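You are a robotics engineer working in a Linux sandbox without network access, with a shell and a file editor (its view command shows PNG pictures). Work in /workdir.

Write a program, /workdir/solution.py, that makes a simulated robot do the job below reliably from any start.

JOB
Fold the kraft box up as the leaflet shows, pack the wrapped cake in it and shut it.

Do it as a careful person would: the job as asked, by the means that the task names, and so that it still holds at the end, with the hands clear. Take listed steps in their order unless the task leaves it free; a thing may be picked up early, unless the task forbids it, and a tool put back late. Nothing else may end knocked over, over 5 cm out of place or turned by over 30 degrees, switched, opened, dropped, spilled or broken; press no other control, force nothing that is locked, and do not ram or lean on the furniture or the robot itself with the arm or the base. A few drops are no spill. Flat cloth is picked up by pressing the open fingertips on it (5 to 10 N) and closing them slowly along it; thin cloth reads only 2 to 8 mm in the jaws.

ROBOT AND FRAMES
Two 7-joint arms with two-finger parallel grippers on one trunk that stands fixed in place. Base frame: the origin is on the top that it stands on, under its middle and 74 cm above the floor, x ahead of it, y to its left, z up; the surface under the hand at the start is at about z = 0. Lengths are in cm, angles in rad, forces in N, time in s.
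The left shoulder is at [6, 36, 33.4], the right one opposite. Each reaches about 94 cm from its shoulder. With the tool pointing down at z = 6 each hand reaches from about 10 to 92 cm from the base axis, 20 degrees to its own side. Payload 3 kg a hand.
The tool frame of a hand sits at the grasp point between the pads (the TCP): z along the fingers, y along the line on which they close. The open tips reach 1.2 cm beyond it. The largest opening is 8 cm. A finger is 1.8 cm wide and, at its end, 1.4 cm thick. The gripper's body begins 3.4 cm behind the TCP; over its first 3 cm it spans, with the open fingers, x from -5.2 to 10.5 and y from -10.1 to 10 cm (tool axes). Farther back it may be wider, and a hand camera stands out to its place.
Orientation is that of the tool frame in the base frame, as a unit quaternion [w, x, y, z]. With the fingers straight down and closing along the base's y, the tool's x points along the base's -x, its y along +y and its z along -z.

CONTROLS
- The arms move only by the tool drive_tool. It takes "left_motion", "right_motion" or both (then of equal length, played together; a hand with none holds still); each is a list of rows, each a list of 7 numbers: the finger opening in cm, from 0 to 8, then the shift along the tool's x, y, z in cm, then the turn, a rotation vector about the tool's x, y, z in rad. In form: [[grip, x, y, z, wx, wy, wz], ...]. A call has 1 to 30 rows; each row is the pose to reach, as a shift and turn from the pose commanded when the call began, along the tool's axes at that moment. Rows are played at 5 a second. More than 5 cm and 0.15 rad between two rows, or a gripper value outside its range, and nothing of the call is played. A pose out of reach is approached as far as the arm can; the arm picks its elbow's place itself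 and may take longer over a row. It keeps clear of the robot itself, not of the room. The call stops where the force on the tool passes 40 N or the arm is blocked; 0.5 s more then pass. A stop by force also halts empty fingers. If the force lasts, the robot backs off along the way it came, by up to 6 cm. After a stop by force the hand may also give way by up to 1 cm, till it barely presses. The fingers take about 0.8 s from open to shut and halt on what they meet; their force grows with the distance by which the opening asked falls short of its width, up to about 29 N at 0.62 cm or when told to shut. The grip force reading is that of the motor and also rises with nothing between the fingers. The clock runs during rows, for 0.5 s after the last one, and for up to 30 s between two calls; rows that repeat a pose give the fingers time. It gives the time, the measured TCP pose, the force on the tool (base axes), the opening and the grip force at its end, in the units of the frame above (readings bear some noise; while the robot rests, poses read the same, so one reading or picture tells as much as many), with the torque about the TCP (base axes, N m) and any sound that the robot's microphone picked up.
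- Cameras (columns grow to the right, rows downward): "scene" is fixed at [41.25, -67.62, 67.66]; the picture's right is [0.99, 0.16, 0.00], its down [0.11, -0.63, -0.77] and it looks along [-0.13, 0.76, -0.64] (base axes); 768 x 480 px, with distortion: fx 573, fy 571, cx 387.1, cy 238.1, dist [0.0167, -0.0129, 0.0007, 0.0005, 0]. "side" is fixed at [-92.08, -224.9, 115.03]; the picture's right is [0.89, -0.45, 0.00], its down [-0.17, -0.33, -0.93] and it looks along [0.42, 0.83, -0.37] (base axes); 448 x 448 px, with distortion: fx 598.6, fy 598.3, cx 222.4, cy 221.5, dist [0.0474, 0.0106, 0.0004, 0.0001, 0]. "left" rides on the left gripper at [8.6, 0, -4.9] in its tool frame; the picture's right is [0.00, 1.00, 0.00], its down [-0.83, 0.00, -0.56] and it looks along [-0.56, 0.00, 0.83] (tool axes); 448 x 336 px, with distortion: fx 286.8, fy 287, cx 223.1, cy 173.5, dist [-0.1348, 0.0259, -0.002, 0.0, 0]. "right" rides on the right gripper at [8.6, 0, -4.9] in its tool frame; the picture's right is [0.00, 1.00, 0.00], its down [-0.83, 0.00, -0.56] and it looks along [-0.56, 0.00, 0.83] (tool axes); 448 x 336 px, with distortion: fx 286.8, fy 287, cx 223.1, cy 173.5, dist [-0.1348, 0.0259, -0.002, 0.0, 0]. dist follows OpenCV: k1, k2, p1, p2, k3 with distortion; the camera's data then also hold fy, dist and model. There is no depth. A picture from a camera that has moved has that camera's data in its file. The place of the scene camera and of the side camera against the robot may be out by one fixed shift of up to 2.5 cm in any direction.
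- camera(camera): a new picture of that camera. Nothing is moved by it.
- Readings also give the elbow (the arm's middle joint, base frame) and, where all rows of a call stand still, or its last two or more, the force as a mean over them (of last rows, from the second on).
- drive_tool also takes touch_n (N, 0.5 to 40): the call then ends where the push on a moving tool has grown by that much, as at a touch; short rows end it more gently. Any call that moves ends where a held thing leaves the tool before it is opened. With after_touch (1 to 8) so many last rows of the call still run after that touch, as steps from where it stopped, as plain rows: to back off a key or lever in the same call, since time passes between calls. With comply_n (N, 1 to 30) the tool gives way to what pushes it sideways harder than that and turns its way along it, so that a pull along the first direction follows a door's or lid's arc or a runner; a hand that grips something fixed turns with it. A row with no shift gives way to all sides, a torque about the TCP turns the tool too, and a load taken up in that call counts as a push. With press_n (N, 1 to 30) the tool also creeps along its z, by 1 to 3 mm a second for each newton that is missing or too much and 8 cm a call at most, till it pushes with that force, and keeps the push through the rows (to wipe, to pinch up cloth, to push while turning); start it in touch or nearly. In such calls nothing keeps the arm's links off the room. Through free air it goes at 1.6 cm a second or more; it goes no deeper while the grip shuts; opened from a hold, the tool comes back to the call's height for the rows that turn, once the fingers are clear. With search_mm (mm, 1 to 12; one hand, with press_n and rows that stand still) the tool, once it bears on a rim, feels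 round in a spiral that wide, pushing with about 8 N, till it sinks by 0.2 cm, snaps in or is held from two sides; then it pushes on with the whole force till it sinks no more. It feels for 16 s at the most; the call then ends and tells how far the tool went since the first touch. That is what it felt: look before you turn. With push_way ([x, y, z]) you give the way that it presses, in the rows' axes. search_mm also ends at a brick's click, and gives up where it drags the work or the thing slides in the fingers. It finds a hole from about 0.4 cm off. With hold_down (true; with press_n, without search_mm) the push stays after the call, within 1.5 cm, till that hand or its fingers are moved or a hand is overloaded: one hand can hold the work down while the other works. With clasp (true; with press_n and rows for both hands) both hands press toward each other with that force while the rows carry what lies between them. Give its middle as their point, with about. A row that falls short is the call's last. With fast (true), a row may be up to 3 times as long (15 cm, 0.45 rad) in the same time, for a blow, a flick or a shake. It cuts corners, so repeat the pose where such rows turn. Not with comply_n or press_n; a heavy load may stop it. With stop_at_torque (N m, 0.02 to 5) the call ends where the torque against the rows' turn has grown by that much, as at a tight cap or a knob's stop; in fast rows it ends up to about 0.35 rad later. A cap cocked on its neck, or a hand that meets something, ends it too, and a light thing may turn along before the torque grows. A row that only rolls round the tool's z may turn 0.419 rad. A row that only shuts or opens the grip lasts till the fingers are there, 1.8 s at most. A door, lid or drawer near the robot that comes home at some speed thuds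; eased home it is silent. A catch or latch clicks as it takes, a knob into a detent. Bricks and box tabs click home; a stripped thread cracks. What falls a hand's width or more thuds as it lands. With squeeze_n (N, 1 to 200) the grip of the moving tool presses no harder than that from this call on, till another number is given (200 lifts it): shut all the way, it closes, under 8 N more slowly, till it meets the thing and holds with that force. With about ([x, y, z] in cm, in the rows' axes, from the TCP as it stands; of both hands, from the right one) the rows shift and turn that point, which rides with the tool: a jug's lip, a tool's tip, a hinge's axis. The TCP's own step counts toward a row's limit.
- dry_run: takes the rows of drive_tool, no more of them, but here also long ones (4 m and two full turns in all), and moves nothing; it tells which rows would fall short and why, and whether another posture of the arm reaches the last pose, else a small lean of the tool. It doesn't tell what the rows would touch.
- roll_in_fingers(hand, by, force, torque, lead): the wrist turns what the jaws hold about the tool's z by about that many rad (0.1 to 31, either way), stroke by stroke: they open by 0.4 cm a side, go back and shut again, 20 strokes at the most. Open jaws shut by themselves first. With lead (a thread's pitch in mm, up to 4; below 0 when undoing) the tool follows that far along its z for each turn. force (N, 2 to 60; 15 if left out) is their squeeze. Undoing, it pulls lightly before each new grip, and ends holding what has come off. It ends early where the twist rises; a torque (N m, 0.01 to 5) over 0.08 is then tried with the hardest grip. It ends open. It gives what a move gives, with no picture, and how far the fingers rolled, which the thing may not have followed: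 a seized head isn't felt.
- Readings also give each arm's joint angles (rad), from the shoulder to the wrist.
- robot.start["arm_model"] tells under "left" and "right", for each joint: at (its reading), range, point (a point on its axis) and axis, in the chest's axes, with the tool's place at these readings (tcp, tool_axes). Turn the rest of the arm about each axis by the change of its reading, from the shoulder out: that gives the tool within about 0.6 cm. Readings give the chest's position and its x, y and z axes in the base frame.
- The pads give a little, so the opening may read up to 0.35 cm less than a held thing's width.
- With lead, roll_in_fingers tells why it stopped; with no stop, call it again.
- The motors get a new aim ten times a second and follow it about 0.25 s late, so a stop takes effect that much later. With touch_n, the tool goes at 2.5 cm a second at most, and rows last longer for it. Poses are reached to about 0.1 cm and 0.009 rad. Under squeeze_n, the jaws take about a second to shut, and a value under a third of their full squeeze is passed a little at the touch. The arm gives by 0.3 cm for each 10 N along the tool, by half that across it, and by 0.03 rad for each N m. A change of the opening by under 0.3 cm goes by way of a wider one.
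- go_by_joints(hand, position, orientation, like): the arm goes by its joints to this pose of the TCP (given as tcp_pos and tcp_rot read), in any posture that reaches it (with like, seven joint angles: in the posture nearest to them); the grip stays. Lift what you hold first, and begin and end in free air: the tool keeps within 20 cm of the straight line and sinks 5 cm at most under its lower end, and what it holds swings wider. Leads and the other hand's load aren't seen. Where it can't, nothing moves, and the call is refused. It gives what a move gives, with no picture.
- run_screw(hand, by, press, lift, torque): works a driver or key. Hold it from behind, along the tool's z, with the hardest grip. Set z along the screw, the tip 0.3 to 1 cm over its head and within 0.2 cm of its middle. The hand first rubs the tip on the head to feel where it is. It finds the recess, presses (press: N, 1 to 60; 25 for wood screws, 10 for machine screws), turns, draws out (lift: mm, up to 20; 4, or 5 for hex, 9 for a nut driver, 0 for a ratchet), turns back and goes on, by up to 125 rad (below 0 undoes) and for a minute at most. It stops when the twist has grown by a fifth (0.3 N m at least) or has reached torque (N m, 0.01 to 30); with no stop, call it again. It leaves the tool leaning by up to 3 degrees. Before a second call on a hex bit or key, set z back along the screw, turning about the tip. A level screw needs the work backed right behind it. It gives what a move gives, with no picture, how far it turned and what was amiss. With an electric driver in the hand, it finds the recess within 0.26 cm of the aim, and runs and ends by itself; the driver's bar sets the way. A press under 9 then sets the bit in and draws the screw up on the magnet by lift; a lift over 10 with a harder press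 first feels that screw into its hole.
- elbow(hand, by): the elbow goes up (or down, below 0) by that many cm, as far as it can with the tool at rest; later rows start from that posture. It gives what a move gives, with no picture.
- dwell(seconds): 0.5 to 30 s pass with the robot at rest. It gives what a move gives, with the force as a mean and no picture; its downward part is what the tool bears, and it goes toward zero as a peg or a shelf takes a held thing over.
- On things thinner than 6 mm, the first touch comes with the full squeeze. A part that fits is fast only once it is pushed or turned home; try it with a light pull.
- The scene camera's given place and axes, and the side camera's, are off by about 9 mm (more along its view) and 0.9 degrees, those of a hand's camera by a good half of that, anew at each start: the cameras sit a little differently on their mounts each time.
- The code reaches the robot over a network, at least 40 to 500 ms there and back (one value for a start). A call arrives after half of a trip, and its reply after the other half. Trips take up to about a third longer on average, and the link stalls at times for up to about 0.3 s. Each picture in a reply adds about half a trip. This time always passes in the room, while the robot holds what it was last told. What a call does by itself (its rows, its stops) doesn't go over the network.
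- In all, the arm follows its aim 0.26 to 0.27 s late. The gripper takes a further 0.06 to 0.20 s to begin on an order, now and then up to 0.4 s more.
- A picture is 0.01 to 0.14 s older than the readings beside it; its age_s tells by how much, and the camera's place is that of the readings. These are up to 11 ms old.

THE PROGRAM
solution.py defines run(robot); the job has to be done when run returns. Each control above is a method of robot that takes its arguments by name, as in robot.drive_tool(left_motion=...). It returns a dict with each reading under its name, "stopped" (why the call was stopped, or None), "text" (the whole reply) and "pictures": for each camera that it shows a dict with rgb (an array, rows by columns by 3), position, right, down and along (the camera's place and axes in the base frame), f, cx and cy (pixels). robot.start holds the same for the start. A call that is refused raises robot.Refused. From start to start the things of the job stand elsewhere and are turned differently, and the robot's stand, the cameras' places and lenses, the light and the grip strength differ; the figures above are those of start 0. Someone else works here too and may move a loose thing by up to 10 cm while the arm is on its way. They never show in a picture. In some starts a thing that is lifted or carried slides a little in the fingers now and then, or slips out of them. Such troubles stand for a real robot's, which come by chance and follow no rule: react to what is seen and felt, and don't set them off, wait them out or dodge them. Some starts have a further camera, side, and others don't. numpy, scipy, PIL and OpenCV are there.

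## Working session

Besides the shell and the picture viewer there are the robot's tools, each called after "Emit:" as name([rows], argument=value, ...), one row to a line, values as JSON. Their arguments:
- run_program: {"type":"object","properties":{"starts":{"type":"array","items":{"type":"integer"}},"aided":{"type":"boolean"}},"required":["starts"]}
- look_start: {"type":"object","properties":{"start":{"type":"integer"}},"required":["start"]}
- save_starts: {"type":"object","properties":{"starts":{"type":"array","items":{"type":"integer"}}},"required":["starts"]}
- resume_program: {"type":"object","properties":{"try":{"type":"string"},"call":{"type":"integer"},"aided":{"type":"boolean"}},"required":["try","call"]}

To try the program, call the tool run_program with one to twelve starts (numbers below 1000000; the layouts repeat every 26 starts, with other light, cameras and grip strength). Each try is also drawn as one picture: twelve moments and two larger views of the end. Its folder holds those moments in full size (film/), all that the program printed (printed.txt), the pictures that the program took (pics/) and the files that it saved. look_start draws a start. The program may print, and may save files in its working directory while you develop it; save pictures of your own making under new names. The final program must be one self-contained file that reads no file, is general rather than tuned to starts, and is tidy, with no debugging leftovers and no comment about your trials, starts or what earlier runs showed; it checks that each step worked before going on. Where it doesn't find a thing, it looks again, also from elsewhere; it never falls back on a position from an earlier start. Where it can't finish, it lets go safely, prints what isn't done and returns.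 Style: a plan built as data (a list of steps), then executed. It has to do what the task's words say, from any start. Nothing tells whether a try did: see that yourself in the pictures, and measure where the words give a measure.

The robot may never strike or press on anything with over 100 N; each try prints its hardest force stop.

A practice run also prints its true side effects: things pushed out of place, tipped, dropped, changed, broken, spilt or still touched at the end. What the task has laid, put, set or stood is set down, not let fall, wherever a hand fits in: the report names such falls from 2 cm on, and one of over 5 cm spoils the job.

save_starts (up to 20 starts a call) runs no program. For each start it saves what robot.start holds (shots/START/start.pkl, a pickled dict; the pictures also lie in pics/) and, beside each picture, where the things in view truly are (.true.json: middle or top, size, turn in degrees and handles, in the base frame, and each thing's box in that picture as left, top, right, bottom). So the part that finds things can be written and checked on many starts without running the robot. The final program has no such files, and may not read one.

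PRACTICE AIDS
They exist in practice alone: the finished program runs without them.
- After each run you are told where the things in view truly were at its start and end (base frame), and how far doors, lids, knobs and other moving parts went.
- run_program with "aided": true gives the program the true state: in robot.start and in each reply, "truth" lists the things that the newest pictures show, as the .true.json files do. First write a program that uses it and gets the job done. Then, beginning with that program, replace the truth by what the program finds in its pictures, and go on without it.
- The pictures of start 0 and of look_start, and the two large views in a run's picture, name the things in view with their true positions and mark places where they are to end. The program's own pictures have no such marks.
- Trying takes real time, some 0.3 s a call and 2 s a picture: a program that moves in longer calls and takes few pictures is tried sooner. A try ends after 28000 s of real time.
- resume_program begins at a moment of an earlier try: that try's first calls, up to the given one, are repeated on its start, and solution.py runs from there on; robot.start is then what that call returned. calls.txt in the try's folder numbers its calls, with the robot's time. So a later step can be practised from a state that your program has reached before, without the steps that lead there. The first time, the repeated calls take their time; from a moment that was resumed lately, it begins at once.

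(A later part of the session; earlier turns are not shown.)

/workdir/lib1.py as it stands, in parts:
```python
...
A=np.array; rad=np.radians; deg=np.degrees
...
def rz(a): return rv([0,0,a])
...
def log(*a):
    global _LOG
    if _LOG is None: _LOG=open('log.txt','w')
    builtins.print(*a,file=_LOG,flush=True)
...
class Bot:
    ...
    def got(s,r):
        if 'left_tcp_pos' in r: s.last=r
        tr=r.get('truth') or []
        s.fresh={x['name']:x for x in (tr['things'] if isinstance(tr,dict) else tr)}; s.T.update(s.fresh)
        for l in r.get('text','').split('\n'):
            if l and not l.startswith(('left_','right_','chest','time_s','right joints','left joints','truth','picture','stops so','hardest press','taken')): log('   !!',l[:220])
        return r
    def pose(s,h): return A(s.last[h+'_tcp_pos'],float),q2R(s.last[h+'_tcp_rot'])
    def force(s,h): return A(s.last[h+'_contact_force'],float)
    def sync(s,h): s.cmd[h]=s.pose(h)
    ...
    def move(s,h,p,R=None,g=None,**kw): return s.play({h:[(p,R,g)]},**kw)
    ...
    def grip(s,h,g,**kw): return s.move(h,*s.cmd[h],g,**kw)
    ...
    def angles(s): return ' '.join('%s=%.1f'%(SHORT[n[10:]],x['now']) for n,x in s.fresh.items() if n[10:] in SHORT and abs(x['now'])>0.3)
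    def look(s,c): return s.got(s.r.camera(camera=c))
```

```bash
cd /workdir; cat kin.py; cat pl.py; cat lay.py; cat mk.py; cat last.sh
```

```text
JP=A([[0,0,33.4],[0,0,33.4],[0,0,65.0],[8.25,0,65.0],[0,0,103.4],[0,0,103.4],[-8.8,0,114.1]])
QLO=A([-2.862,-1.728,-2.862,0.105,-2.862,-0.576,-3.648]); QHI=A([2.862,1.728,2.862,3.037,2.862,3.124,2.077])
SIDE={'left':1,'right':-1}
def frames(h,q):
    """world rotation and origin of each link (origin = joint point), and the TCP"""
    s=SIDE[h]; R=np.eye(3); p=A([6,36.*s,33.4]); out=[]; prev=JP[0]
    for i in range(7):
        p=p+R@(JP[i]-prev); prev=JP[i]
        if i%2: c,n=np.cos(q[i]),np.sin(q[i]); R=R@A([[c,0,n],[0,1,0],[-n,0,c]]); ax=R[:,1]
        else: c,n=np.cos(q[i]),-s*np.sin(q[i]); R=R@A([[c,-n,0],[n,c,0],[0,0,1]]); ax=-s*R[:,2]
        out.append((p,R,ax))
    return out,p+10*R[:,2],R
def jac(h,q):
    F,p,R=frames(h,q); ax=A([f[2] for f in F]); o=A([f[0] for f in F])
    return np.r_[np.cross(ax,p-o).T,30*ax.T],p,R
def ik(h,p,R,q0,home=None,n=60,gain=0.3):
    q=A(q0,float)
    for k in range(n):
        J,pp,RR=jac(h,q); e=np.r_[p-pp,30*logR(R@RR.T)]; ne=np.linalg.norm(e)
        if ne>10: e*=10/ne
        Ji=J.T@np.linalg.inv(J@J.T+0.5*np.eye(6)); dq=Ji@e
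        if home is not None and k<n-8: dq+=gain*(np.eye(7)-Ji@J)@(home-q)
        elif ne<0.005: break
        q=np.clip(q+dq,QLO,QHI)
    return q,ne
def seed(h,p,R):
    s=SIDE[h]; w=p-20.7*R[:,2]; a=np.arctan2(w[1]-36*s,w[0]-6); yaw=np.arctan2(-R[1,0]+0,-R[0,0])
    yaw=np.arctan2(-R[0,1],R[1,1]) if abs(R[2,1])<0.5 else yaw
    q7=(-s*(a-yaw)+0.785+np.pi)%(2*np.pi)-np.pi-0.785
    return A([-s*a,0,0,2.5,0,0.7,np.clip(q7,QLO[6],QHI[6])])
def caps(h,q):
    F,p,R=frames(h,q); T=lambda *x:p+R@A(x); w=F[4][0]; R5=F[4][1]
    return dict(axis=(T(0,0,-13),T(0,0,-25),4.4),palm=(T(0,-8,-6),T(0,8,-6),3.0),l6=(T(0,0,-20.7),w,4.7),
      fork=(w+R5@[0,-8,0],w+R5@[0,-7,-12],5.),fore=(w+R5@[0,0,-22],F[3][0],6.5),cam=(T(4,0,-8),T(9.8,0,-6.6),1.9),box=(T(-3.6,0,-6.2),T(-3.6,0,-8),2.2),fing=(T(0,0,0),T(0,0,-4),1.7),upper=(F[0][0],F[2][0],6.5))
def segd(a,b,c,d):
    u=b-a;v=d-c;w=a-c; uu,uv,vv,uw,vw=u@u,u@v,v@v,u@w,v@w; D=uu*vv-uv*uv
    s=np.clip((uv*vw-vv*uw)/D,0,1) if D>1e-9 else 0.; t=np.clip((uv*s+vw)/vv,0,1); s=np.clip((uv*t-uw)/uu,0,1)
    return np.linalg.norm(w+s*u-t*v)
def gap(ql,qr):
    L,R=caps('left',ql),caps('right',qr)
    return min((round(segd(a[0],a[1],c[0],c[1])-a[2]-c[2],1),k,m) for k,a in L.items() for m,c in R.items())
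def goto(b,h,p,R):
    q0=seed(h,p,R); q,e=ik(h,A(p,float),R,q0,q0)
    b.got(b.r.go_by_joints(hand=h,position=list(map(float,p)),orientation=R2q(R),like=list(map(float,q)))); b.sync(h)
"""vectorised arm model"""
def unit(v): return v/np.maximum(np.linalg.norm(v,axis=-1,keepdims=True),1e-9)
def dot(a,b): return (a*b).sum(-1,keepdims=True)
HAND=A([(0,0,0,1.6),(0,0,-2.6,2.4)]+[(0,y,z,3.) for y in(-7.4,-3.7,0,3.7,7.4) for z in(-6.2,-9)]+[(-3.6,0,-6.6,2.4),(5,0,-8,1.9),(7.4,0,-7.3,1.9),(9.7,0,-6.6,2.1)]+[(0,0,z,4.6) for z in(-14,-18,-22,-25)])
RADII=np.r_[HAND[:,3],4.8,5.2,5,5,5,6.5,6.5,6.5,7,6.5,6.5]
def arm(h,p,R):
    """elbow-up posture for tool poses: joints, spare room to joint limits (cm-like), sphere centres"""
    s=SIDE[h]; S=A([6,36.*s,33.4]); z=R[...,2]; F=p-20.7*z; up=A([0,0,1.])
    f=unit((F-S)*[1,1,0])-up; a,b=np.hypot(31.6,8.25),np.hypot(38.4,8.25); ta,tb=np.arctan2(8.25,31.6),np.arctan2(8.25,38.4)
    e=unit(f-dot(f,z)*z)
    for k in range(14):
        W=F-8.8*e; d=W-S; o=unit(d*[1,1,0]); D=np.clip(np.linalg.norm(d,axis=-1,keepdims=True),8,71.9)
        q2=np.arctan2(dot(d,o),d[...,2:])-np.arccos((a*a+D*D-b*b)/(2*a*D))-ta
        q4=np.pi+ta+tb-np.arccos((a*a+b*b-D*D)/(2*a*b)); f=o*np.sin(q2+q4)+up*np.cos(q2+q4)
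        new=unit(f-dot(f,z)*z); err=np.linalg.norm(new-e,axis=-1); e=unit(e+1.5*new)
    y4=np.cross(up,o); x4=np.cross(y4,f); y6=np.cross(e,z); x=R[...,0]
    q7=-s*np.arctan2(dot(x,y6),-dot(x,e))
    q=np.concatenate([-s*np.arctan2(o[...,1:2],o[...,:1]),q2,0*q2,q4,-s*np.arctan2(-dot(y6,x4),dot(y6,y4)),np.arccos(np.clip(dot(f,z),-1,1)),(q7+0.785+np.pi)%(2*np.pi)-np.pi-0.785],-1)
    spare=np.minimum.reduce([D[...,0]-21.8,69-D[...,0],15*(q[...,5]-0.15),10*(2.8-q[...,5]),10*(2.65-abs(q[...,6]+0.785)),10*(2.3-abs(q[...,4])),10*(2.6-abs(q[...,0])),10*(1.6-abs(q[...,1])),5-200*err])
    E=S+a*(o*np.sin(q2+ta)+up*np.cos(q2+ta)); K=W-22*f
    rest=[(F+W)/2,W,W-8*y6,W-7.5*y6-6*f,W-7*y6-12*f,K,K+(E-K)/3,K+(E-K)*2/3,E,(2*E+S)/3,(E+2*S)/3]
    return q,spare,np.concatenate([p[...,None,:]+HAND[:,:3]@np.swapaxes(R,-1,-2),np.stack(rest,-2)],-2)
def between(P,Q):
    d=(P*P).sum(-1)[...,:,None]+(Q*Q).sum(-1)[...,None,:]-2*P@np.swapaxes(Q,-1,-2)
    return (np.sqrt(np.maximum(d,0))-RADII[:,None]-RADII).min((-1,-2))
def fixed(P,skip=0):
    """distance of points to the pole and the arms' columns"""
    x,y,z=P[...,0],P[...,1],P[...,2]
    d=np.minimum(np.maximum(np.hypot(np.maximum(x,np.minimum(0,x+8)),y)-5.5,z-11),np.hypot((x+0.4*np.maximum(z-8,0))*0.93,y)-2.5)
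    for s in(1,-1):
        r=np.hypot(np.maximum(x-6,np.minimum(0,x+1)),y-36*s)
        d=np.minimum(d,np.maximum(r-9.3,z-14))
        if s!=skip: d=np.minimum(d,np.minimum(np.maximum(np.hypot(x-6,y-36*s)-7,z-33),np.sqrt((x-6)**2+(y-36*s)**2+(z-33.4)**2)-12.5))
    return d
def slab(P,c,yaw,a,b,top):
    X=(P[...,:2]-c[:2])@rz(yaw)[:2,:2]; u,v,w=abs(X[...,0])-a/2,abs(X[...,1])-b/2,P[...,2]-top
    return np.sqrt(np.maximum(u,0)**2+np.maximum(v,0)**2+np.maximum(w,0)**2)+np.minimum(np.maximum(np.maximum(u,v),w),0),X
import json,glob,numpy as np,cv2,pickle
L={}
for s in range(26):
    T={}
    for f in glob.glob(f'shots/{s}/pics/*.true.json'):
        for t in json.load(open(f))['things']: T[t['name']]=t
    L[s]={k:(v['centre'],v.get('size'),v.get('yaw')) for k,v in T.items() if k in('kraft box','wrapped cake','cake tray','box leaflet','red t-shirt','yellow t-shirt')}
pickle.dump(L,open('lay.pkl','wb'))
half=[(0,-13.3),(8.33,-13.1),(11.7,-12.9),(14,-11.5),(14,-6.3),(8.5,-6.2),(16.25,-6.1),(16.25,-5.7),(23.25,-5.7),(23.25,5.7),(16.25,5.7),(16.25,6.1),(8.5,6.2),(14,6.3),(14,11.5),(11.7,12.9),(8.33,13.1),(7.75,13.5),(11.5,15.2),(14.1,18.5),(14.1,22.6),(7.75,25),(7.3,25.3),(7.3,31.85)]
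OUT=np.array(half+[(-u,v) for u,v in half[::-1]])
if __name__=='__main__':
    k=2.0; W,H=int(110*k),int(150*k); S=np.full((H*4,W*7,3),255,np.uint8)
    for s in range(26):
        im=np.full((H,W,3),245,np.uint8); c=np.array(L[s]['wrapped cake'][0]); m=-np.sign(c[1])
        px=lambda P:np.int32(np.c_[(np.array(P)[:,0]+35)*k,(75-np.array(P)[:,1])*k])
        def poly(c,yaw,P,col):
            a=np.radians(yaw); R=np.array([[np.cos(a),-np.sin(a)],[np.sin(a),np.cos(a)]]); cv2.fillPoly(im,[px(np.array(P)@R.T+c[:2])],col)
        rect=lambda a,b:[(-a/2,-b/2),(a/2,-b/2),(a/2,b/2),(-a/2,b/2)]
        b=L[s]['kraft box']; poly(b[0],b[2],OUT,(110,170,220))
        t=L[s]['wrapped cake']; poly(t[0],t[2],rect(13,19),(60,140,40)); poly(t[0],t[2],rect(5.6,12.5),(20,60,140))
        if 'box leaflet' in L[s]: t=L[s]['box leaflet']; poly(t[0],t[2],rect(42,19.3),(160,160,160))
        for p,r in(((0,0),4.5),((6,36),8),((6,-36),8)): cv2.circle(im,tuple(map(int,px([p])[0])),int(r*k),(0,0,0),1)
        for p in((6,36),(6,-36)): cv2.circle(im,tuple(map(int,px([p])[0])),int(29*k),(200,120,120),1)
        cv2.line(im,*map(tuple,px([(31,-75),(31,75)]).tolist()),(0,0,255),1)
        cv2.putText(im,str(s),(3,16),0,0.6,(0,0,0),2); im[-1]=0; im[:,-1]=0
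        S[s//7*H:s//7*H+H,s%7*W:s%7*W+W]=im
    cv2.imwrite('/tmp/a.png',S)
import sys,glob,pickle
tab={}
for f in glob.glob('shots/*/start.pkl'):
    d=pickle.load(open(f,'rb')); tab[round(float(d['pictures']['scene']['position'][0]*1000+d['pictures']['scene']['position'][1]),1)]=int(f.split('/')[1])
s=''.join(open(f).read()+'\n' for f in sys.argv[1:])
s+=f'''
def which(robot):
    p=robot.start['pictures']['scene']['position']; return {tab!r}.get(round(float(p[0]*1000+p[1]),1))
'''
open('solution.py','w').write(s)
#!/bin/bash
# prints the logs of the newest run
n=$(ls runs | sed 's/_.*//' | sort -n | tail -1); for d in runs/${n}_*; do echo "== $d"; sed 's/np.float64(\([-0-9.]*\))/\1/g' $d/log.txt | cut -c1-${1:-190}; tail -n 8 $d/printed.txt | cut -c1-200; done
```

```bash
cd /workdir; cat e2.py; cat vis.py
```

```text
def run(robot):
    b=Bot(robot)
    c=A([18.1,8.8,0]); B=rz(rad(-58.6)); W=lambda u,v,z:c+B@A([u,v,z])
    def st(tag,h='right'): log(tag,np.round(B.T@(b.pose(h)[0]-c),2).tolist(),(B.T@b.force(h)).round(1).tolist(),'|',b.angles(),'t=%.0f'%b.last['time_s'])
    b.play({'right':[([38,-18,20],None,0)],'left':[([40,25,28],None,0)]})
    RL=B@tool([0,0,-1],[-1,0,0])
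    goto(b,'left',W(-6.8,24,12),RL); b.hold('left',W(-6.8,24,0),RL,g=5,f=20); st('hold','left')
    v=20.6; R=B@tool([0,0,-1],[1,0,0]); off=0.9
    goto(b,'right',W(12,v-4,12),R); b.move('right',W(14.6+off,v,6),R,0); b.look('right')
    now=lambda:b.T['kraft box right lid wing']['now']
    def at(a,r,s=1): a=rad(a); return (W(7.75+s*off+r*np.cos(a)+0.1*s*np.sin(a),v,1.33+r*np.sin(a)-0.1*s*np.cos(a)),)
    for k in range(3):
        b.move('right',W(14.5+off,v,2));b.settle('right',W(14.4+off,v,1.5),R,n=1);b.settle('right',W(14.4+off,v,1.28),R); st('ready')
        b.move('right',W(14.1+off-0.5,v,1.28),v=0.3); st('push')
        b.path('right',[(at(a,5.85)[0]+[0,0,0.06],) for a in np.linspace(0,35,6)[1:]]); st('arc')
        b.move('right',W(14.6+off,v,5)); st('rel')
        if now()>8: break
    else: return
    b.move('right',W(14.6+off,v,1.6))
    b.path('right',[at(a,6.4-2*min(1,a/40)) for a in np.linspace(4,60,10)]); st('f60')
    side=1; cur=60
    for a,hold in ((90,0),(90,8),(35,0),(25,0),(10,0),(10,8),(1,0),(60,0),(90,0),(130,0),(178,0),(180,8),(70,0),(45,0),(1,0),(90,0)):
        s=1 if a>now() or (side==1 and a>=cur) else -1
        if s!=side:
            r0=now(); p=b.cmd['right'][0]; q=at(r0-s*18,4.5,s)[0]; q1=at(r0-s*18,7.8,s)[0]; p1=at(cur,7.8,side)[0]
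            b.path('right',[(p1,),([*p1[:2],9],),([*q1[:2],9],),(q1,),(q,)]); cur=r0-s*18; side=s
        b.path('right',[at(x,4.5,s) for x in np.linspace(cur,a,2+int(abs(a-cur)/12))[1:]])
        if hold: b.got(robot.dwell(seconds=hold))
        st('to %d hold %d'%(a,hold))
        cur=max(5,0.5*a-14) if s==1 else max(a+15,0.55*a+45)
        b.path('right',[at(x,4.5,s) for x in np.linspace(a,cur,2+int(abs(a-cur)/15))[1:]]); st('    rel')
    r0=now()
    b.path('right',[at(cur,8),(W(13,v,12),)])
    b.move('left',b.cmd['left'][0]+[0,0,8]); RL=B@tool([0,0,-1],[0,-1,0]); goto(b,'left',W(-3,0,12),RL); b.hold('left',W(-3,2.5,0),RL,g=5,f=20)
    a=rad(55); R=B@tool([-np.cos(a),0,-np.sin(a)],[0,-1,0]); P=lambda r:W(7.75+r*np.cos(a),v,0.1+r*np.sin(a))
    goto(b,'right',P(12),R); b.move('right',P(5),R,5); b.grip('right',0); st('pinch')
    for t in (15,30,45,60):
        b.move('right',P(5)+B@A([0,7.2*(np.cos(rad(t))-1),7.2*np.sin(rad(t))]),v=1); st('Z%d'%t)
    b.grip('right',6); st('open')
import numpy as np, cv2, json
from PIL import Image
def load(p):
    d=json.load(open(p+'.json')); d['rgb']=np.array(Image.open(p+'.png').convert('RGB')); return d
def project(cam,P):
    P=np.asarray(P,float); X=(P-np.array(cam['position']))@np.array([cam['right'],cam['down'],cam['along']]).T
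    z=np.maximum(X[...,2],1e-3); x=X[...,0]/z; y=X[...,1]/z; k1,k2,p1,p2,k3=cam['dist']; r2=np.minimum(x*x+y*y,2.5); k=1+k1*r2+k2*r2*r2+k3*r2**3
    xd=x*k+2*p1*x*y+p2*(r2+2*x*x); yd=y*k+p1*(r2+2*y*y)+2*p2*x*y
    return np.stack([cam['f']*xd+cam['cx'],cam['fy']*yd+cam['cy']],-1)
def ortho(cam,c,yaw,ur,vr,res=0.04,z=0.2):
    u=np.arange(ur[0],ur[1],res); v=np.arange(vr[1],vr[0],-res); U,V=np.meshgrid(u,v)
    P=np.stack([c[0]+U*np.cos(yaw)-V*np.sin(yaw),c[1]+U*np.sin(yaw)+V*np.cos(yaw),0*U+z],-1)
    m=project(cam,P).astype(np.float32)
    return cv2.remap(cam['rgb'],m[...,0],m[...,1],cv2.INTER_CUBIC)
```

View /workdir/start0/pics/000_scene.png

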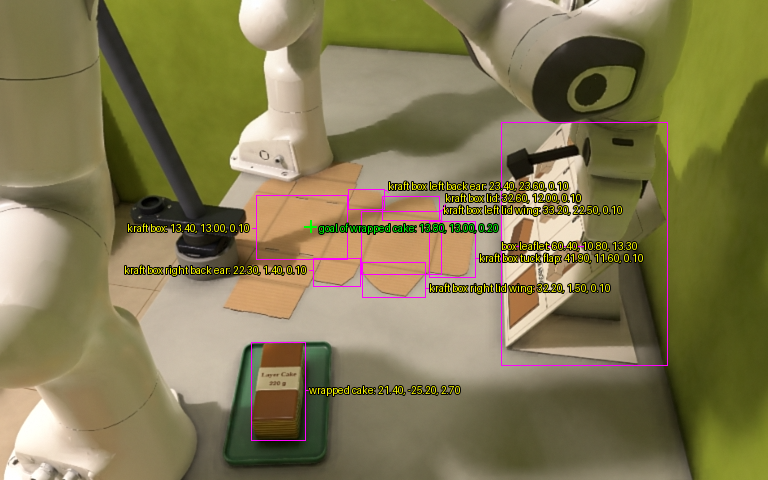

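```bash
cd /workdir; python3 lay.py; ls runs | tail -20; ls start0/pics shots/0/pics; cat shots/0/pics/000_scene.true.json | head -c 6000
```

```text
017_start87
017_start9
018_start35
018_start61
018_start9
019_start9
020_start5
020_start6
020_start8
021_start9
022_start9
023_start9
024_start9
025_start35
025_start61
025_start9
026_start9
027_start9
028_start35
028_start9
shots/0/pics:
000_left.json
000_left.png
000_left.true.json
000_right.json
000_right.png
000_right.true.json
000_scene.json
000_scene.png
000_scene.true.json
000_side.json
000_side.png
000_side.true.json

start0/pics:
000_left.json
000_left.png
000_right.json
000_right.png
000_scene.json
000_scene.png
000_side.json
000_side.png
{"time_s": 0.0, "things": [{"name": "kraft box", "centre": [13.4, 13.0, 0.1], "size": [17.1, 12.2, 0.2], "yaw": -93.0, "tilt": 0, "foot_top_z": [0.0, 0.2], "box": [256, 195, 347, 259]}, {"name": "wrapped cake", "centre": [21.4, -25.2, 2.7], "size": [5.6, 12.5, 4.6], "yaw": 12.0, "tilt": 0, "foot_top_z": [0.4, 5.0], "box": [251, 342, 305, 440]}, {"name": "kraft box inside", "top": [13.8, 13.0, 0.2], "size": [13.2, 9.6], "yaw": -93.0}, {"name": "box leaflet", "centre": [60.4, 10.8, 13.3], "size": [42.0, 19.3, 26.5], "yaw": -88.0, "tilt": 0, "foot_top_z": [0.0, 26.5], "box": [501, 122, 667, 365]}, {"name": "kraft box tuck flap", "centre": [41.9, 11.6, 0.1], "handles": [[44.4, 11.5, 0.1]], "moves": "turns", "axis": [-0.05, -1.0, 0.0], "pivot": [38.6, 11.7, 0.1], "now": -0.0, "shut_open": [90.0, 0.0], "box": [429, 221, 475, 277]}, {"name": "kraft box right lid wing", "centre": [32.2, 1.5, 0.1], "handles": [[33.2, -1.4, 0.1]], "moves": "turns", "axis": [-1.0, 0.05, 0.0], "pivot": [32.2, 4.3, 0.1], "now": 0.0, "shut_open": [90.0, 0.0], "box": [362, 262, 425, 297]}, {"name": "kraft box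 left lid wing", "centre": [33.2, 22.5, 0.1], "handles": [[34.6, 25.3, 0.1]], "moves": "turns", "axis": [1.0, -0.05, 0.0], "pivot": [32.9, 19.8, 0.1], "now": 0.0, "shut_open": [90.0, 0.0], "box": [382, 196, 439, 220]}, {"name": "kraft box lid", "centre": [32.6, 12.0, 0.1], "moves": "turns", "axis": [-0.05, -1.0, 0.0], "pivot": [26.6, 12.3, 0.1], "now": -0.0, "shut_open": [90.0, 0.0], "box": [361, 211, 441, 274]}, {"name": "kraft box right back ear", "centre": [22.3, 1.4, 0.1], "handles": [[21.8, -0.7, 0.1]], "moves": "turns", "axis": [-1.0, 0.05, 0.0], "pivot": [22.7, 4.2, 0.1], "now": 0.0, "shut_open": [90.0, 0.0], "box": [313, 258, 360, 286]}, {"name": "kraft box left back ear", "centre": [23.4, 23.6, 0.1], "handles": [[23.1, 25.8, 0.1]], "moves": "turns", "axis": [1.0, -0.05, 0.0], "pivot": [23.5, 20.8, 0.1], "now": 0.0, "shut_open": [90.0, 0.0], "box": [348, 189, 384, 209]}]}
```

View /tmp/a.png

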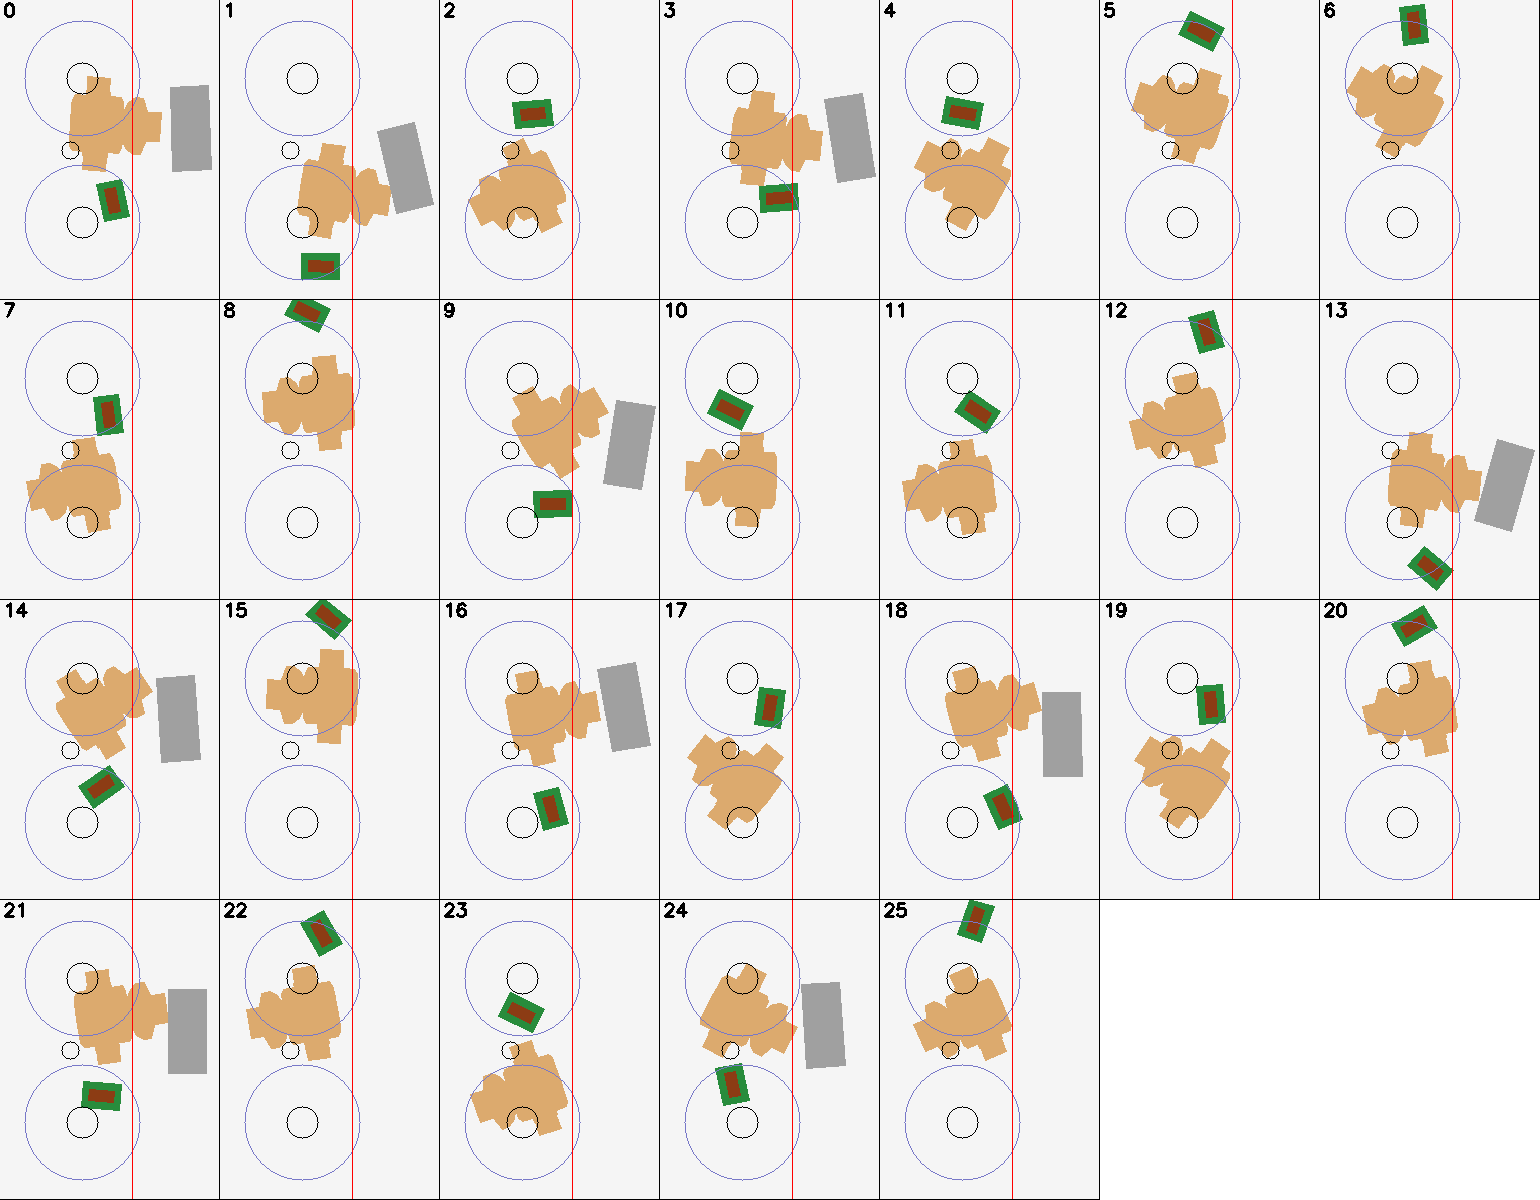

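```bash
cd /workdir; grep -l "^Z60" runs/*/log.txt; for d in $(grep -l "^Z60" runs/*/log.txt); do tail -n 8 $d | cut -c1-200; tail -n 9 $(dirname $d)/calls.txt | cut -c1-160; done; cat e4.py | head -80
```

```text
runs/024_start9/log.txt
    rel [12.66, 20.72, 3.53] [0.6, -0.4, 0.6] | rw=52.0 t=116
   !! stopped in row 5 (left hand): the force on the tool changed by as much as was asked; the commanded pose now lies on the row's line, as far along as the tool got
pinch [10.4, 20.44, 4.4] [-1.7, -1.2, 2.5] | rw=54.1 t=134
Z15 [10.45, 20.19, 5.96] [-3.2, 0.8, -1.3] | rw=54.6 B=11.2 L=-10.2 t=136
Z30 [10.47, 19.54, 7.71] [-2.5, -0.7, -3.9] | rw=55.4 B=23.8 L=-21.2 t=137
Z45 [10.56, 18.56, 9.25] [-2.6, 2.7, -2.2] | rw=55.2 B=37.6 L=-34.5 t=138
Z60 [10.65, 17.2, 10.5] [-1.7, 5.5, 1.1] | rw=54.7 B=52.1 L=-49.1 t=139
open [10.61, 17.28, 10.46] [-0.5, -0.0, 1.0] | rw=51.8 B=15.7 L=-20.8 t=142
63 128.8 s drive_tool
64 131.2 s go_by_joints
65 132.6 s drive_tool
66 134.2 s drive_tool
67 135.5 s drive_tool
68 136.9 s drive_tool
69 138.2 s drive_tool
70 139.4 s drive_tool
71 141.8 s drive_tool
def run(robot):
    b=Bot(robot); V=which(robot); h='right'
    S=dict(c=A([18.1,8.8,0]),B=rz(rad(-58.6)))
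    def upd():
        t=b.T['kraft box']; l=b.T['kraft box lid']; S['c']=A([*t['centre'][:2],0]); d=A(l['pivot'])-S['c']; S['B']=rz(np.arctan2(d[1],d[0])-np.pi/2)
    W=lambda u,v,z:S['c']+S['B']@A([u,v,z])
    def st(tag,h='right'):
        upd(); log(tag,np.round(S['B'].T@(b.pose(h)[0]-S['c']),2).tolist(),(S['B'].T@b.force(h)).round(1).tolist(),'g=%.2f/%.0f'%(b.last[h+'_gripper_width'],b.last[h+'_grip_force']),'|',b.angles(),S['c'][:2].tolist(),'t=%.0f'%b.last['time_s'])
    b.play({'right':[([38,-18,20],None,7.6)],'left':[([40,35,28],None,0)]})
    K=A([0,0,1.]); L=6.35
    def frame(): return W(7.75,20.6,0),S['B'][:,0]
    H,d=frame()
    def P(a,z,phi,yoff):
        phi=rad(phi); n=d*np.cos(phi)+K*np.sin(phi); t=d*np.sin(phi)-K*np.cos(phi)
        return H+a*d+z*K-yoff*n-1.23*t,tool(t,np.cross(K,d)*-1)
    g=7.6; a=1.5; t0={9:-1.2,35:-0.6,61:-1.2}[V]; N={9:20,35:20,61:14}[V]; sq={9:8,35:8,61:5}[V]
    p,R=P(-a,8,t0,-g/2-1.45); goto(b,h,p,R); b.look(h)
    b.move(h,*P(-a,0.8,t0,-g/2-1.45)); b.settle(h,*P(-a,0.6,t0,-g/2-1.45),n=2); st('above')
    b.move(h,*P(-a,0.2,t0,-g/2-1.45),v=0.2); b.move(h,*b.cmd[h],press_n=N); st('press')
    b.grip(h,0,squeeze_n=sq); st('shut')
    g=b.last[h+'_gripper_width']; a=g+1.45-L; H=b.cmd[h][0]+(L-g/2)*-d; H[2]=0
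    b.path(h,[P(-a,0.2,f,-g/2-1.45) for f in np.linspace(t0,32,9)[1:]],press_n=N,push_way=[0,0,1]); st('tilt')
    b.got(robot.dwell(seconds=2)); st('dwell')
    b.move(h,*P(-a,2.0,32,-g/2-1.45),7.9); st('rel'); b.sync(h)
    H,d=frame(); g=5.5
    b.move(h,*P(L+0.5,4,0,g/2),g); b.settle(h,*P(L+0.5,0.65,0,g/2),n=2); st('fork')
    th=b.T['kraft box right lid wing']['now']
    if th<6: return
    b.grip(h,0,squeeze_n=sq); st('fork shut')
    de=0.1+L*np.sin(rad(th))-0.65
    for seg in ((th,45),(45,90)):
        b.path(h,[P(L*np.cos(rad(t))-0.5*de/np.tan(rad(t)),0.1+L*np.sin(rad(t))-de,0,0) for t in np.linspace(*seg,8)[1:]]); st('fork %d'%seg[1])
    H,d=frame(); r=b.pose(h)[0][2]-1.33; b.sync(h)
    b.path(h,[P(-r*np.sin(rad(f)),0.1+r*np.cos(rad(f)),f,0) for f in np.linspace(0,40,7)[1:]]); st('t130')
    H,d=frame(); g=2.5
    Q=lambda t,f,g:(*P(r*np.cos(rad(t))+0.1*np.sin(rad(t)),0.1+r*np.sin(rad(t))-0.1*np.cos(rad(t)),f,g/2),g)
    b.path(h,[Q(130,40,0.9),Q(131,40,1.7),Q(132,38,g)],squeeze_n=200); st('open')
    b.path(h,[Q(t,f,g) for t,f in zip(np.linspace(132,168,7)[1:],np.linspace(38,0,7)[1:])]); st('t168')
    b.got(robot.dwell(seconds=5)); st('dwell')
    b.path(h,[Q(t,0,g) for t in (150,130,110,90)]+[P(1.5,8,0,0)]); st('rel')
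    # Z-fold
    H,d=frame(); B=S['B']
    RL=B@tool([0,0,-1],[0,-1,0]); goto(b,'left',W(-5,-4,12),RL); b.hold('left',W(-5,-4,0),RL,g=5,f=12)
    th=rad(b.T['kraft box right lid wing']['now']); p,R=P(4*np.cos(th),8,0,0); b.move(h,p,R,5)
    p,R=P(0,3.6,0,0); b.move(h,p,R); b.grip(h,0); st('pinch')
    for t in (30,60,80,100,115,130,145):
        ok=b.move(h,p+B@A([0,7.2*(np.cos(rad(t))-1),7.2*np.sin(rad(t))]),v=1); st('Z%d'%t)
        if not ok or np.linalg.norm(b.force(h))>14: break
    b.got(robot.dwell(seconds=4)); st('dwell')
    t=min(t,90); b.move(h,p+B@A([0,7.2*(np.cos(rad(t))-1),7.2*np.sin(rad(t))]),v=1); st('back')
    b.grip(h,6); b.move(h,b.cmd[h][0]+[0,0,8]); st('open')
```

```bash
cd /workdir; cat > e6.py <<'E'
def run(robot):
    b=Bot(robot)
    c=A([18.1,8.8,0]); B=rz(rad(-58.6)); W=lambda u,v,z:c+B@A([u,v,z])
    def st(tag,h='right'): log(tag,np.round(B.T@(b.pose(h)[0]-c),2).tolist(),(B.T@b.force(h)).round(1).tolist(),'|',b.angles(),b.T.get('kraft box',{}).get('tilt'),'t=%.0f'%b.last['time_s'])
    b.g['right']=0; b.look('right'); st('start')
    RL=b.cmd['left'][1]
    b.move('left',W(-3,2.5,3.5)); b.move('left',W(-3,-4.8,3.5)); b.move('left',W(-3,-4.8,1.0),v=0.3,touch_n=4); b.move('left',b.cmd['left'][0],press_n=20,hold_down=True); st('hold','left')
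    p,R=b.pose('right'); b.sync('right'); t0=rad(52)
    for t in (70,90,105,120,135,150,160):
        ok=b.move('right',p+B@A([0,7.2*(np.cos(rad(t))-np.cos(t0)),7.2*(np.sin(rad(t))-np.sin(t0))]),v=1); st('Z%d'%t)
        if not ok or np.linalg.norm(b.force('right'))>20: break
    b.got(robot.dwell(seconds=4)); st('dwell'); b.look('scene')
    for t in np.linspace(t,90,4)[1:]:
        b.move('right',p+B@A([0,7.2*(np.cos(rad(t))-np.cos(t0)),7.2*(np.sin(rad(t))-np.sin(t0))]),v=2); st('Z%d'%t)
    b.grip('right',6); b.move('right',b.cmd['right'][0]-5*R[:,2]); st('open'); b.look('scene'); st('end')
E
python3 mk.py lib1.py kin.py e6.py
```

```text
(no output)
```

Emit:
resume_program(try="024_start9", call=70, aided=true)

```text
start 9: the program ran to its end; ended at 148 s after 14 calls; force stops 2, the hardest at 40 N; side effects: kraft is still touched; picture: runs/029_start9/film.png
truly, at the start (base frame, cm): kraft box middle [18.1, 8.8, 0.1], turned -59.0 degrees; wrapped cake middle [21.5, -27.0, 2.7], turned -89.0 degrees; kraft box inside top [18.4, 9.1, 0.2], turned -59.0 degrees; kraft box tuck flap middle [42.5, 23.7, 0.1], turned to -0.0 degrees (shut 90.0, open 0.0); kraft box lid middle [34.5, 18.9, 0.1], turned to -0.0 degrees (shut 90.0, open 0.0); box leaflet middle [59.7, 2.7, 13.3], turned -99.0 degrees; kraft box right lid wing middle [40.1, 9.9, 0.1], turned to 0.0 degrees (shut 90.0, open 0.0); kraft box left lid wing middle [29.2, 27.9, 0.1], turned to 0.0 degrees (shut 90.0, open 0.0); kraft box back wall middle [26.4, 13.9, 0.1], turned to -0.0 degrees (shut 90.0, open 0.0); kraft box right back ear middle [32.0, 4.3, 0.1], turned to 0.0 degrees (shut 90.0, open 0.0); kraft box left back ear middle [20.5, 23.3, 0.1], turned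 to 0.0 degrees (shut 90.0, open 0.0); kraft box right inner wall middle [28.4, -8.1, 0.1], turned to 0.0 degrees (shut 90.0, open 0.0); cake tray middle [21.5, -27.0, 0.6], turned -89.0 degrees; kraft box right wall top middle [26.4, -4.9, 0.1], turned to 0.0 degrees (shut 90.0, open 0.0)
truly, at the end (base frame, cm): kraft box middle [18.1, 8.9, 0.1], turned -59.0 degrees; wrapped cake middle [21.5, -27.0, 2.7], turned -89.0 degrees; kraft box inside top [18.4, 9.1, 0.2], turned -59.0 degrees; kraft box front wall middle [9.8, 3.9, 0.1], turned to 0.0 degrees (shut 90.0, open 0.0); kraft box left outer wall middle [11.8, 19.3, 0.1], turned to 0.0 degrees (shut 90.0, open 0.0); kraft box left front ear middle [4.2, 13.4, 0.1], turned to 0.0 degrees (shut 90.0, open 0.0); kraft box left wall top middle [9.8, 22.6, 0.1], turned to -0.0 degrees (shut 90.0, open 0.0); kraft box back wall middle [26.4, 13.9, 0.1], turned to -0.0 degrees (shut 90.0, open 0.0); kraft box left back ear middle [20.5, 23.3, 0.1], turned to 0.1 degrees (shut 90.0, open 0.0); kraft box right front ear middle [15.7, -5.5, 0.1], turned to 0.0 degrees (shut 90.0, open 0.0); kraft box right outer wall middle [24.4, -1.5, 0.1], turned to 0.0 degrees (shut 90.0, open 0.0); kraft box right back ear middle [32.0, 4.4, 0.1], turned to 0.1 degrees (shut 90.0, open 0.0); kraft box right lid wing middle [40.1, 10.1, 0.9], turned to 16.6 degrees (shut 90.0, open 0.0); kraft box left inner wall middle [7.8, 25.8, 0.1], turned to -0.0 degrees (shut 90.0, open 0.0); kraft box right wall top middle [26.4, -4.8, 0.1], turned to -0.0 degrees (shut 90.0, open 0.0); kraft box right inner wall middle [28.4, -8.0, 0.1], turned to -0.0 degrees (shut 90.0, open 0.0)
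truly, parts that move: kraft box tuck flap turns from 90 (shut) to 0 (open) degrees: -0 at the start, -0 to 0.1 on the way, 0 at the end; kraft box lid turns from 90 (shut) to 0 (open) degrees: -0 at the start, -0 to -0 on the way, 0 at the end; kraft box right lid wing turns from 90 (shut) to 0 (open) degrees: 0 at the start, -0.1 to 88.8 on the way, 16.6 at the end; kraft box left lid wing turns from 90 (shut) to 0 (open) degrees: 0 at the start, 0 to 0.2 on the way, 0.2 at the end; kraft box back wall turns from 90 (shut) to 0 (open) degrees: -0 at the start, -0 to -0 on the way, -0 at the end; kraft box right back ear turns from 90 (shut) to 0 (open) degrees: 0 at the start, 0 to 0.1 on the way, 0.1 at the end; kraft box left back ear turns from 90 (shut) to 0 (open) degrees: 0 at the start, 0 to 0.1 on the way, 0.1 at the end; kraft box right inner wall turns from 90 (shut) to 0 (open) degrees: 0 at the start, 0 to 0 on the way, -0 at the end
```

```bash
cd /workdir; ./last.sh
```

```text
== runs/029_start9
start [10.66, 16.96, 10.4] [0.0, 0.4, 0.4] | rw=16.6 0 t=134
   !! left hand out of reach, approached as far as the arm can: row 2 (row 2: the arm would meet the robot's body; short by 1.7 cm and 0.0 rad)
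   !! left hand out of reach, approached as far as the arm can: row 2 (row 2: the arm would meet the robot's body; short by 0.5 cm and 0.0 rad)
   !! left hand out of reach, approached as far as the arm can: row 1 (row 1: the arm would meet the robot's body; short by 0.0 cm and 0.0 rad)
hold [-3.18, -3.32, 2.79] [-1.0, 0.5, -0.3] | rw=16.6 0 t=139
   !! stopped in row 2 (left hand): the arm was blocked (arm near the robot's body); the commanded pose is now the measured one
Z70 [10.62, 16.74, 10.47] [-0.6, -0.4, -0.1] | rw=16.6 0 t=140
   !! the left forearm leant on something, up to 25 N
   !! stopped (left hand): the arm was blocked (hand on something outside); the commanded pose is now the measured one
dwell [10.64, 16.72, 10.46] [-0.1, -0.4, -0.4] | rw=16.6 0 t=141
Z76 [10.72, 14.19, 11.72] [0.1, 0.2, 0.4] | rw=16.6 0 t=143
Z83 [10.74, 13.36, 11.79] [-0.1, 0.2, 0.8] | rw=16.6 0 t=144
Z90 [10.7, 12.53, 11.89] [0.7, 0.6, 0.2] | rw=16.6 0 t=145
open [13.51, 12.58, 15.9] [0.3, -0.1, -0.8] | rw=16.6 0 t=148
end [13.51, 12.58, 15.9] [0.3, -0.1, -0.8] | rw=16.6 0 t=148
```

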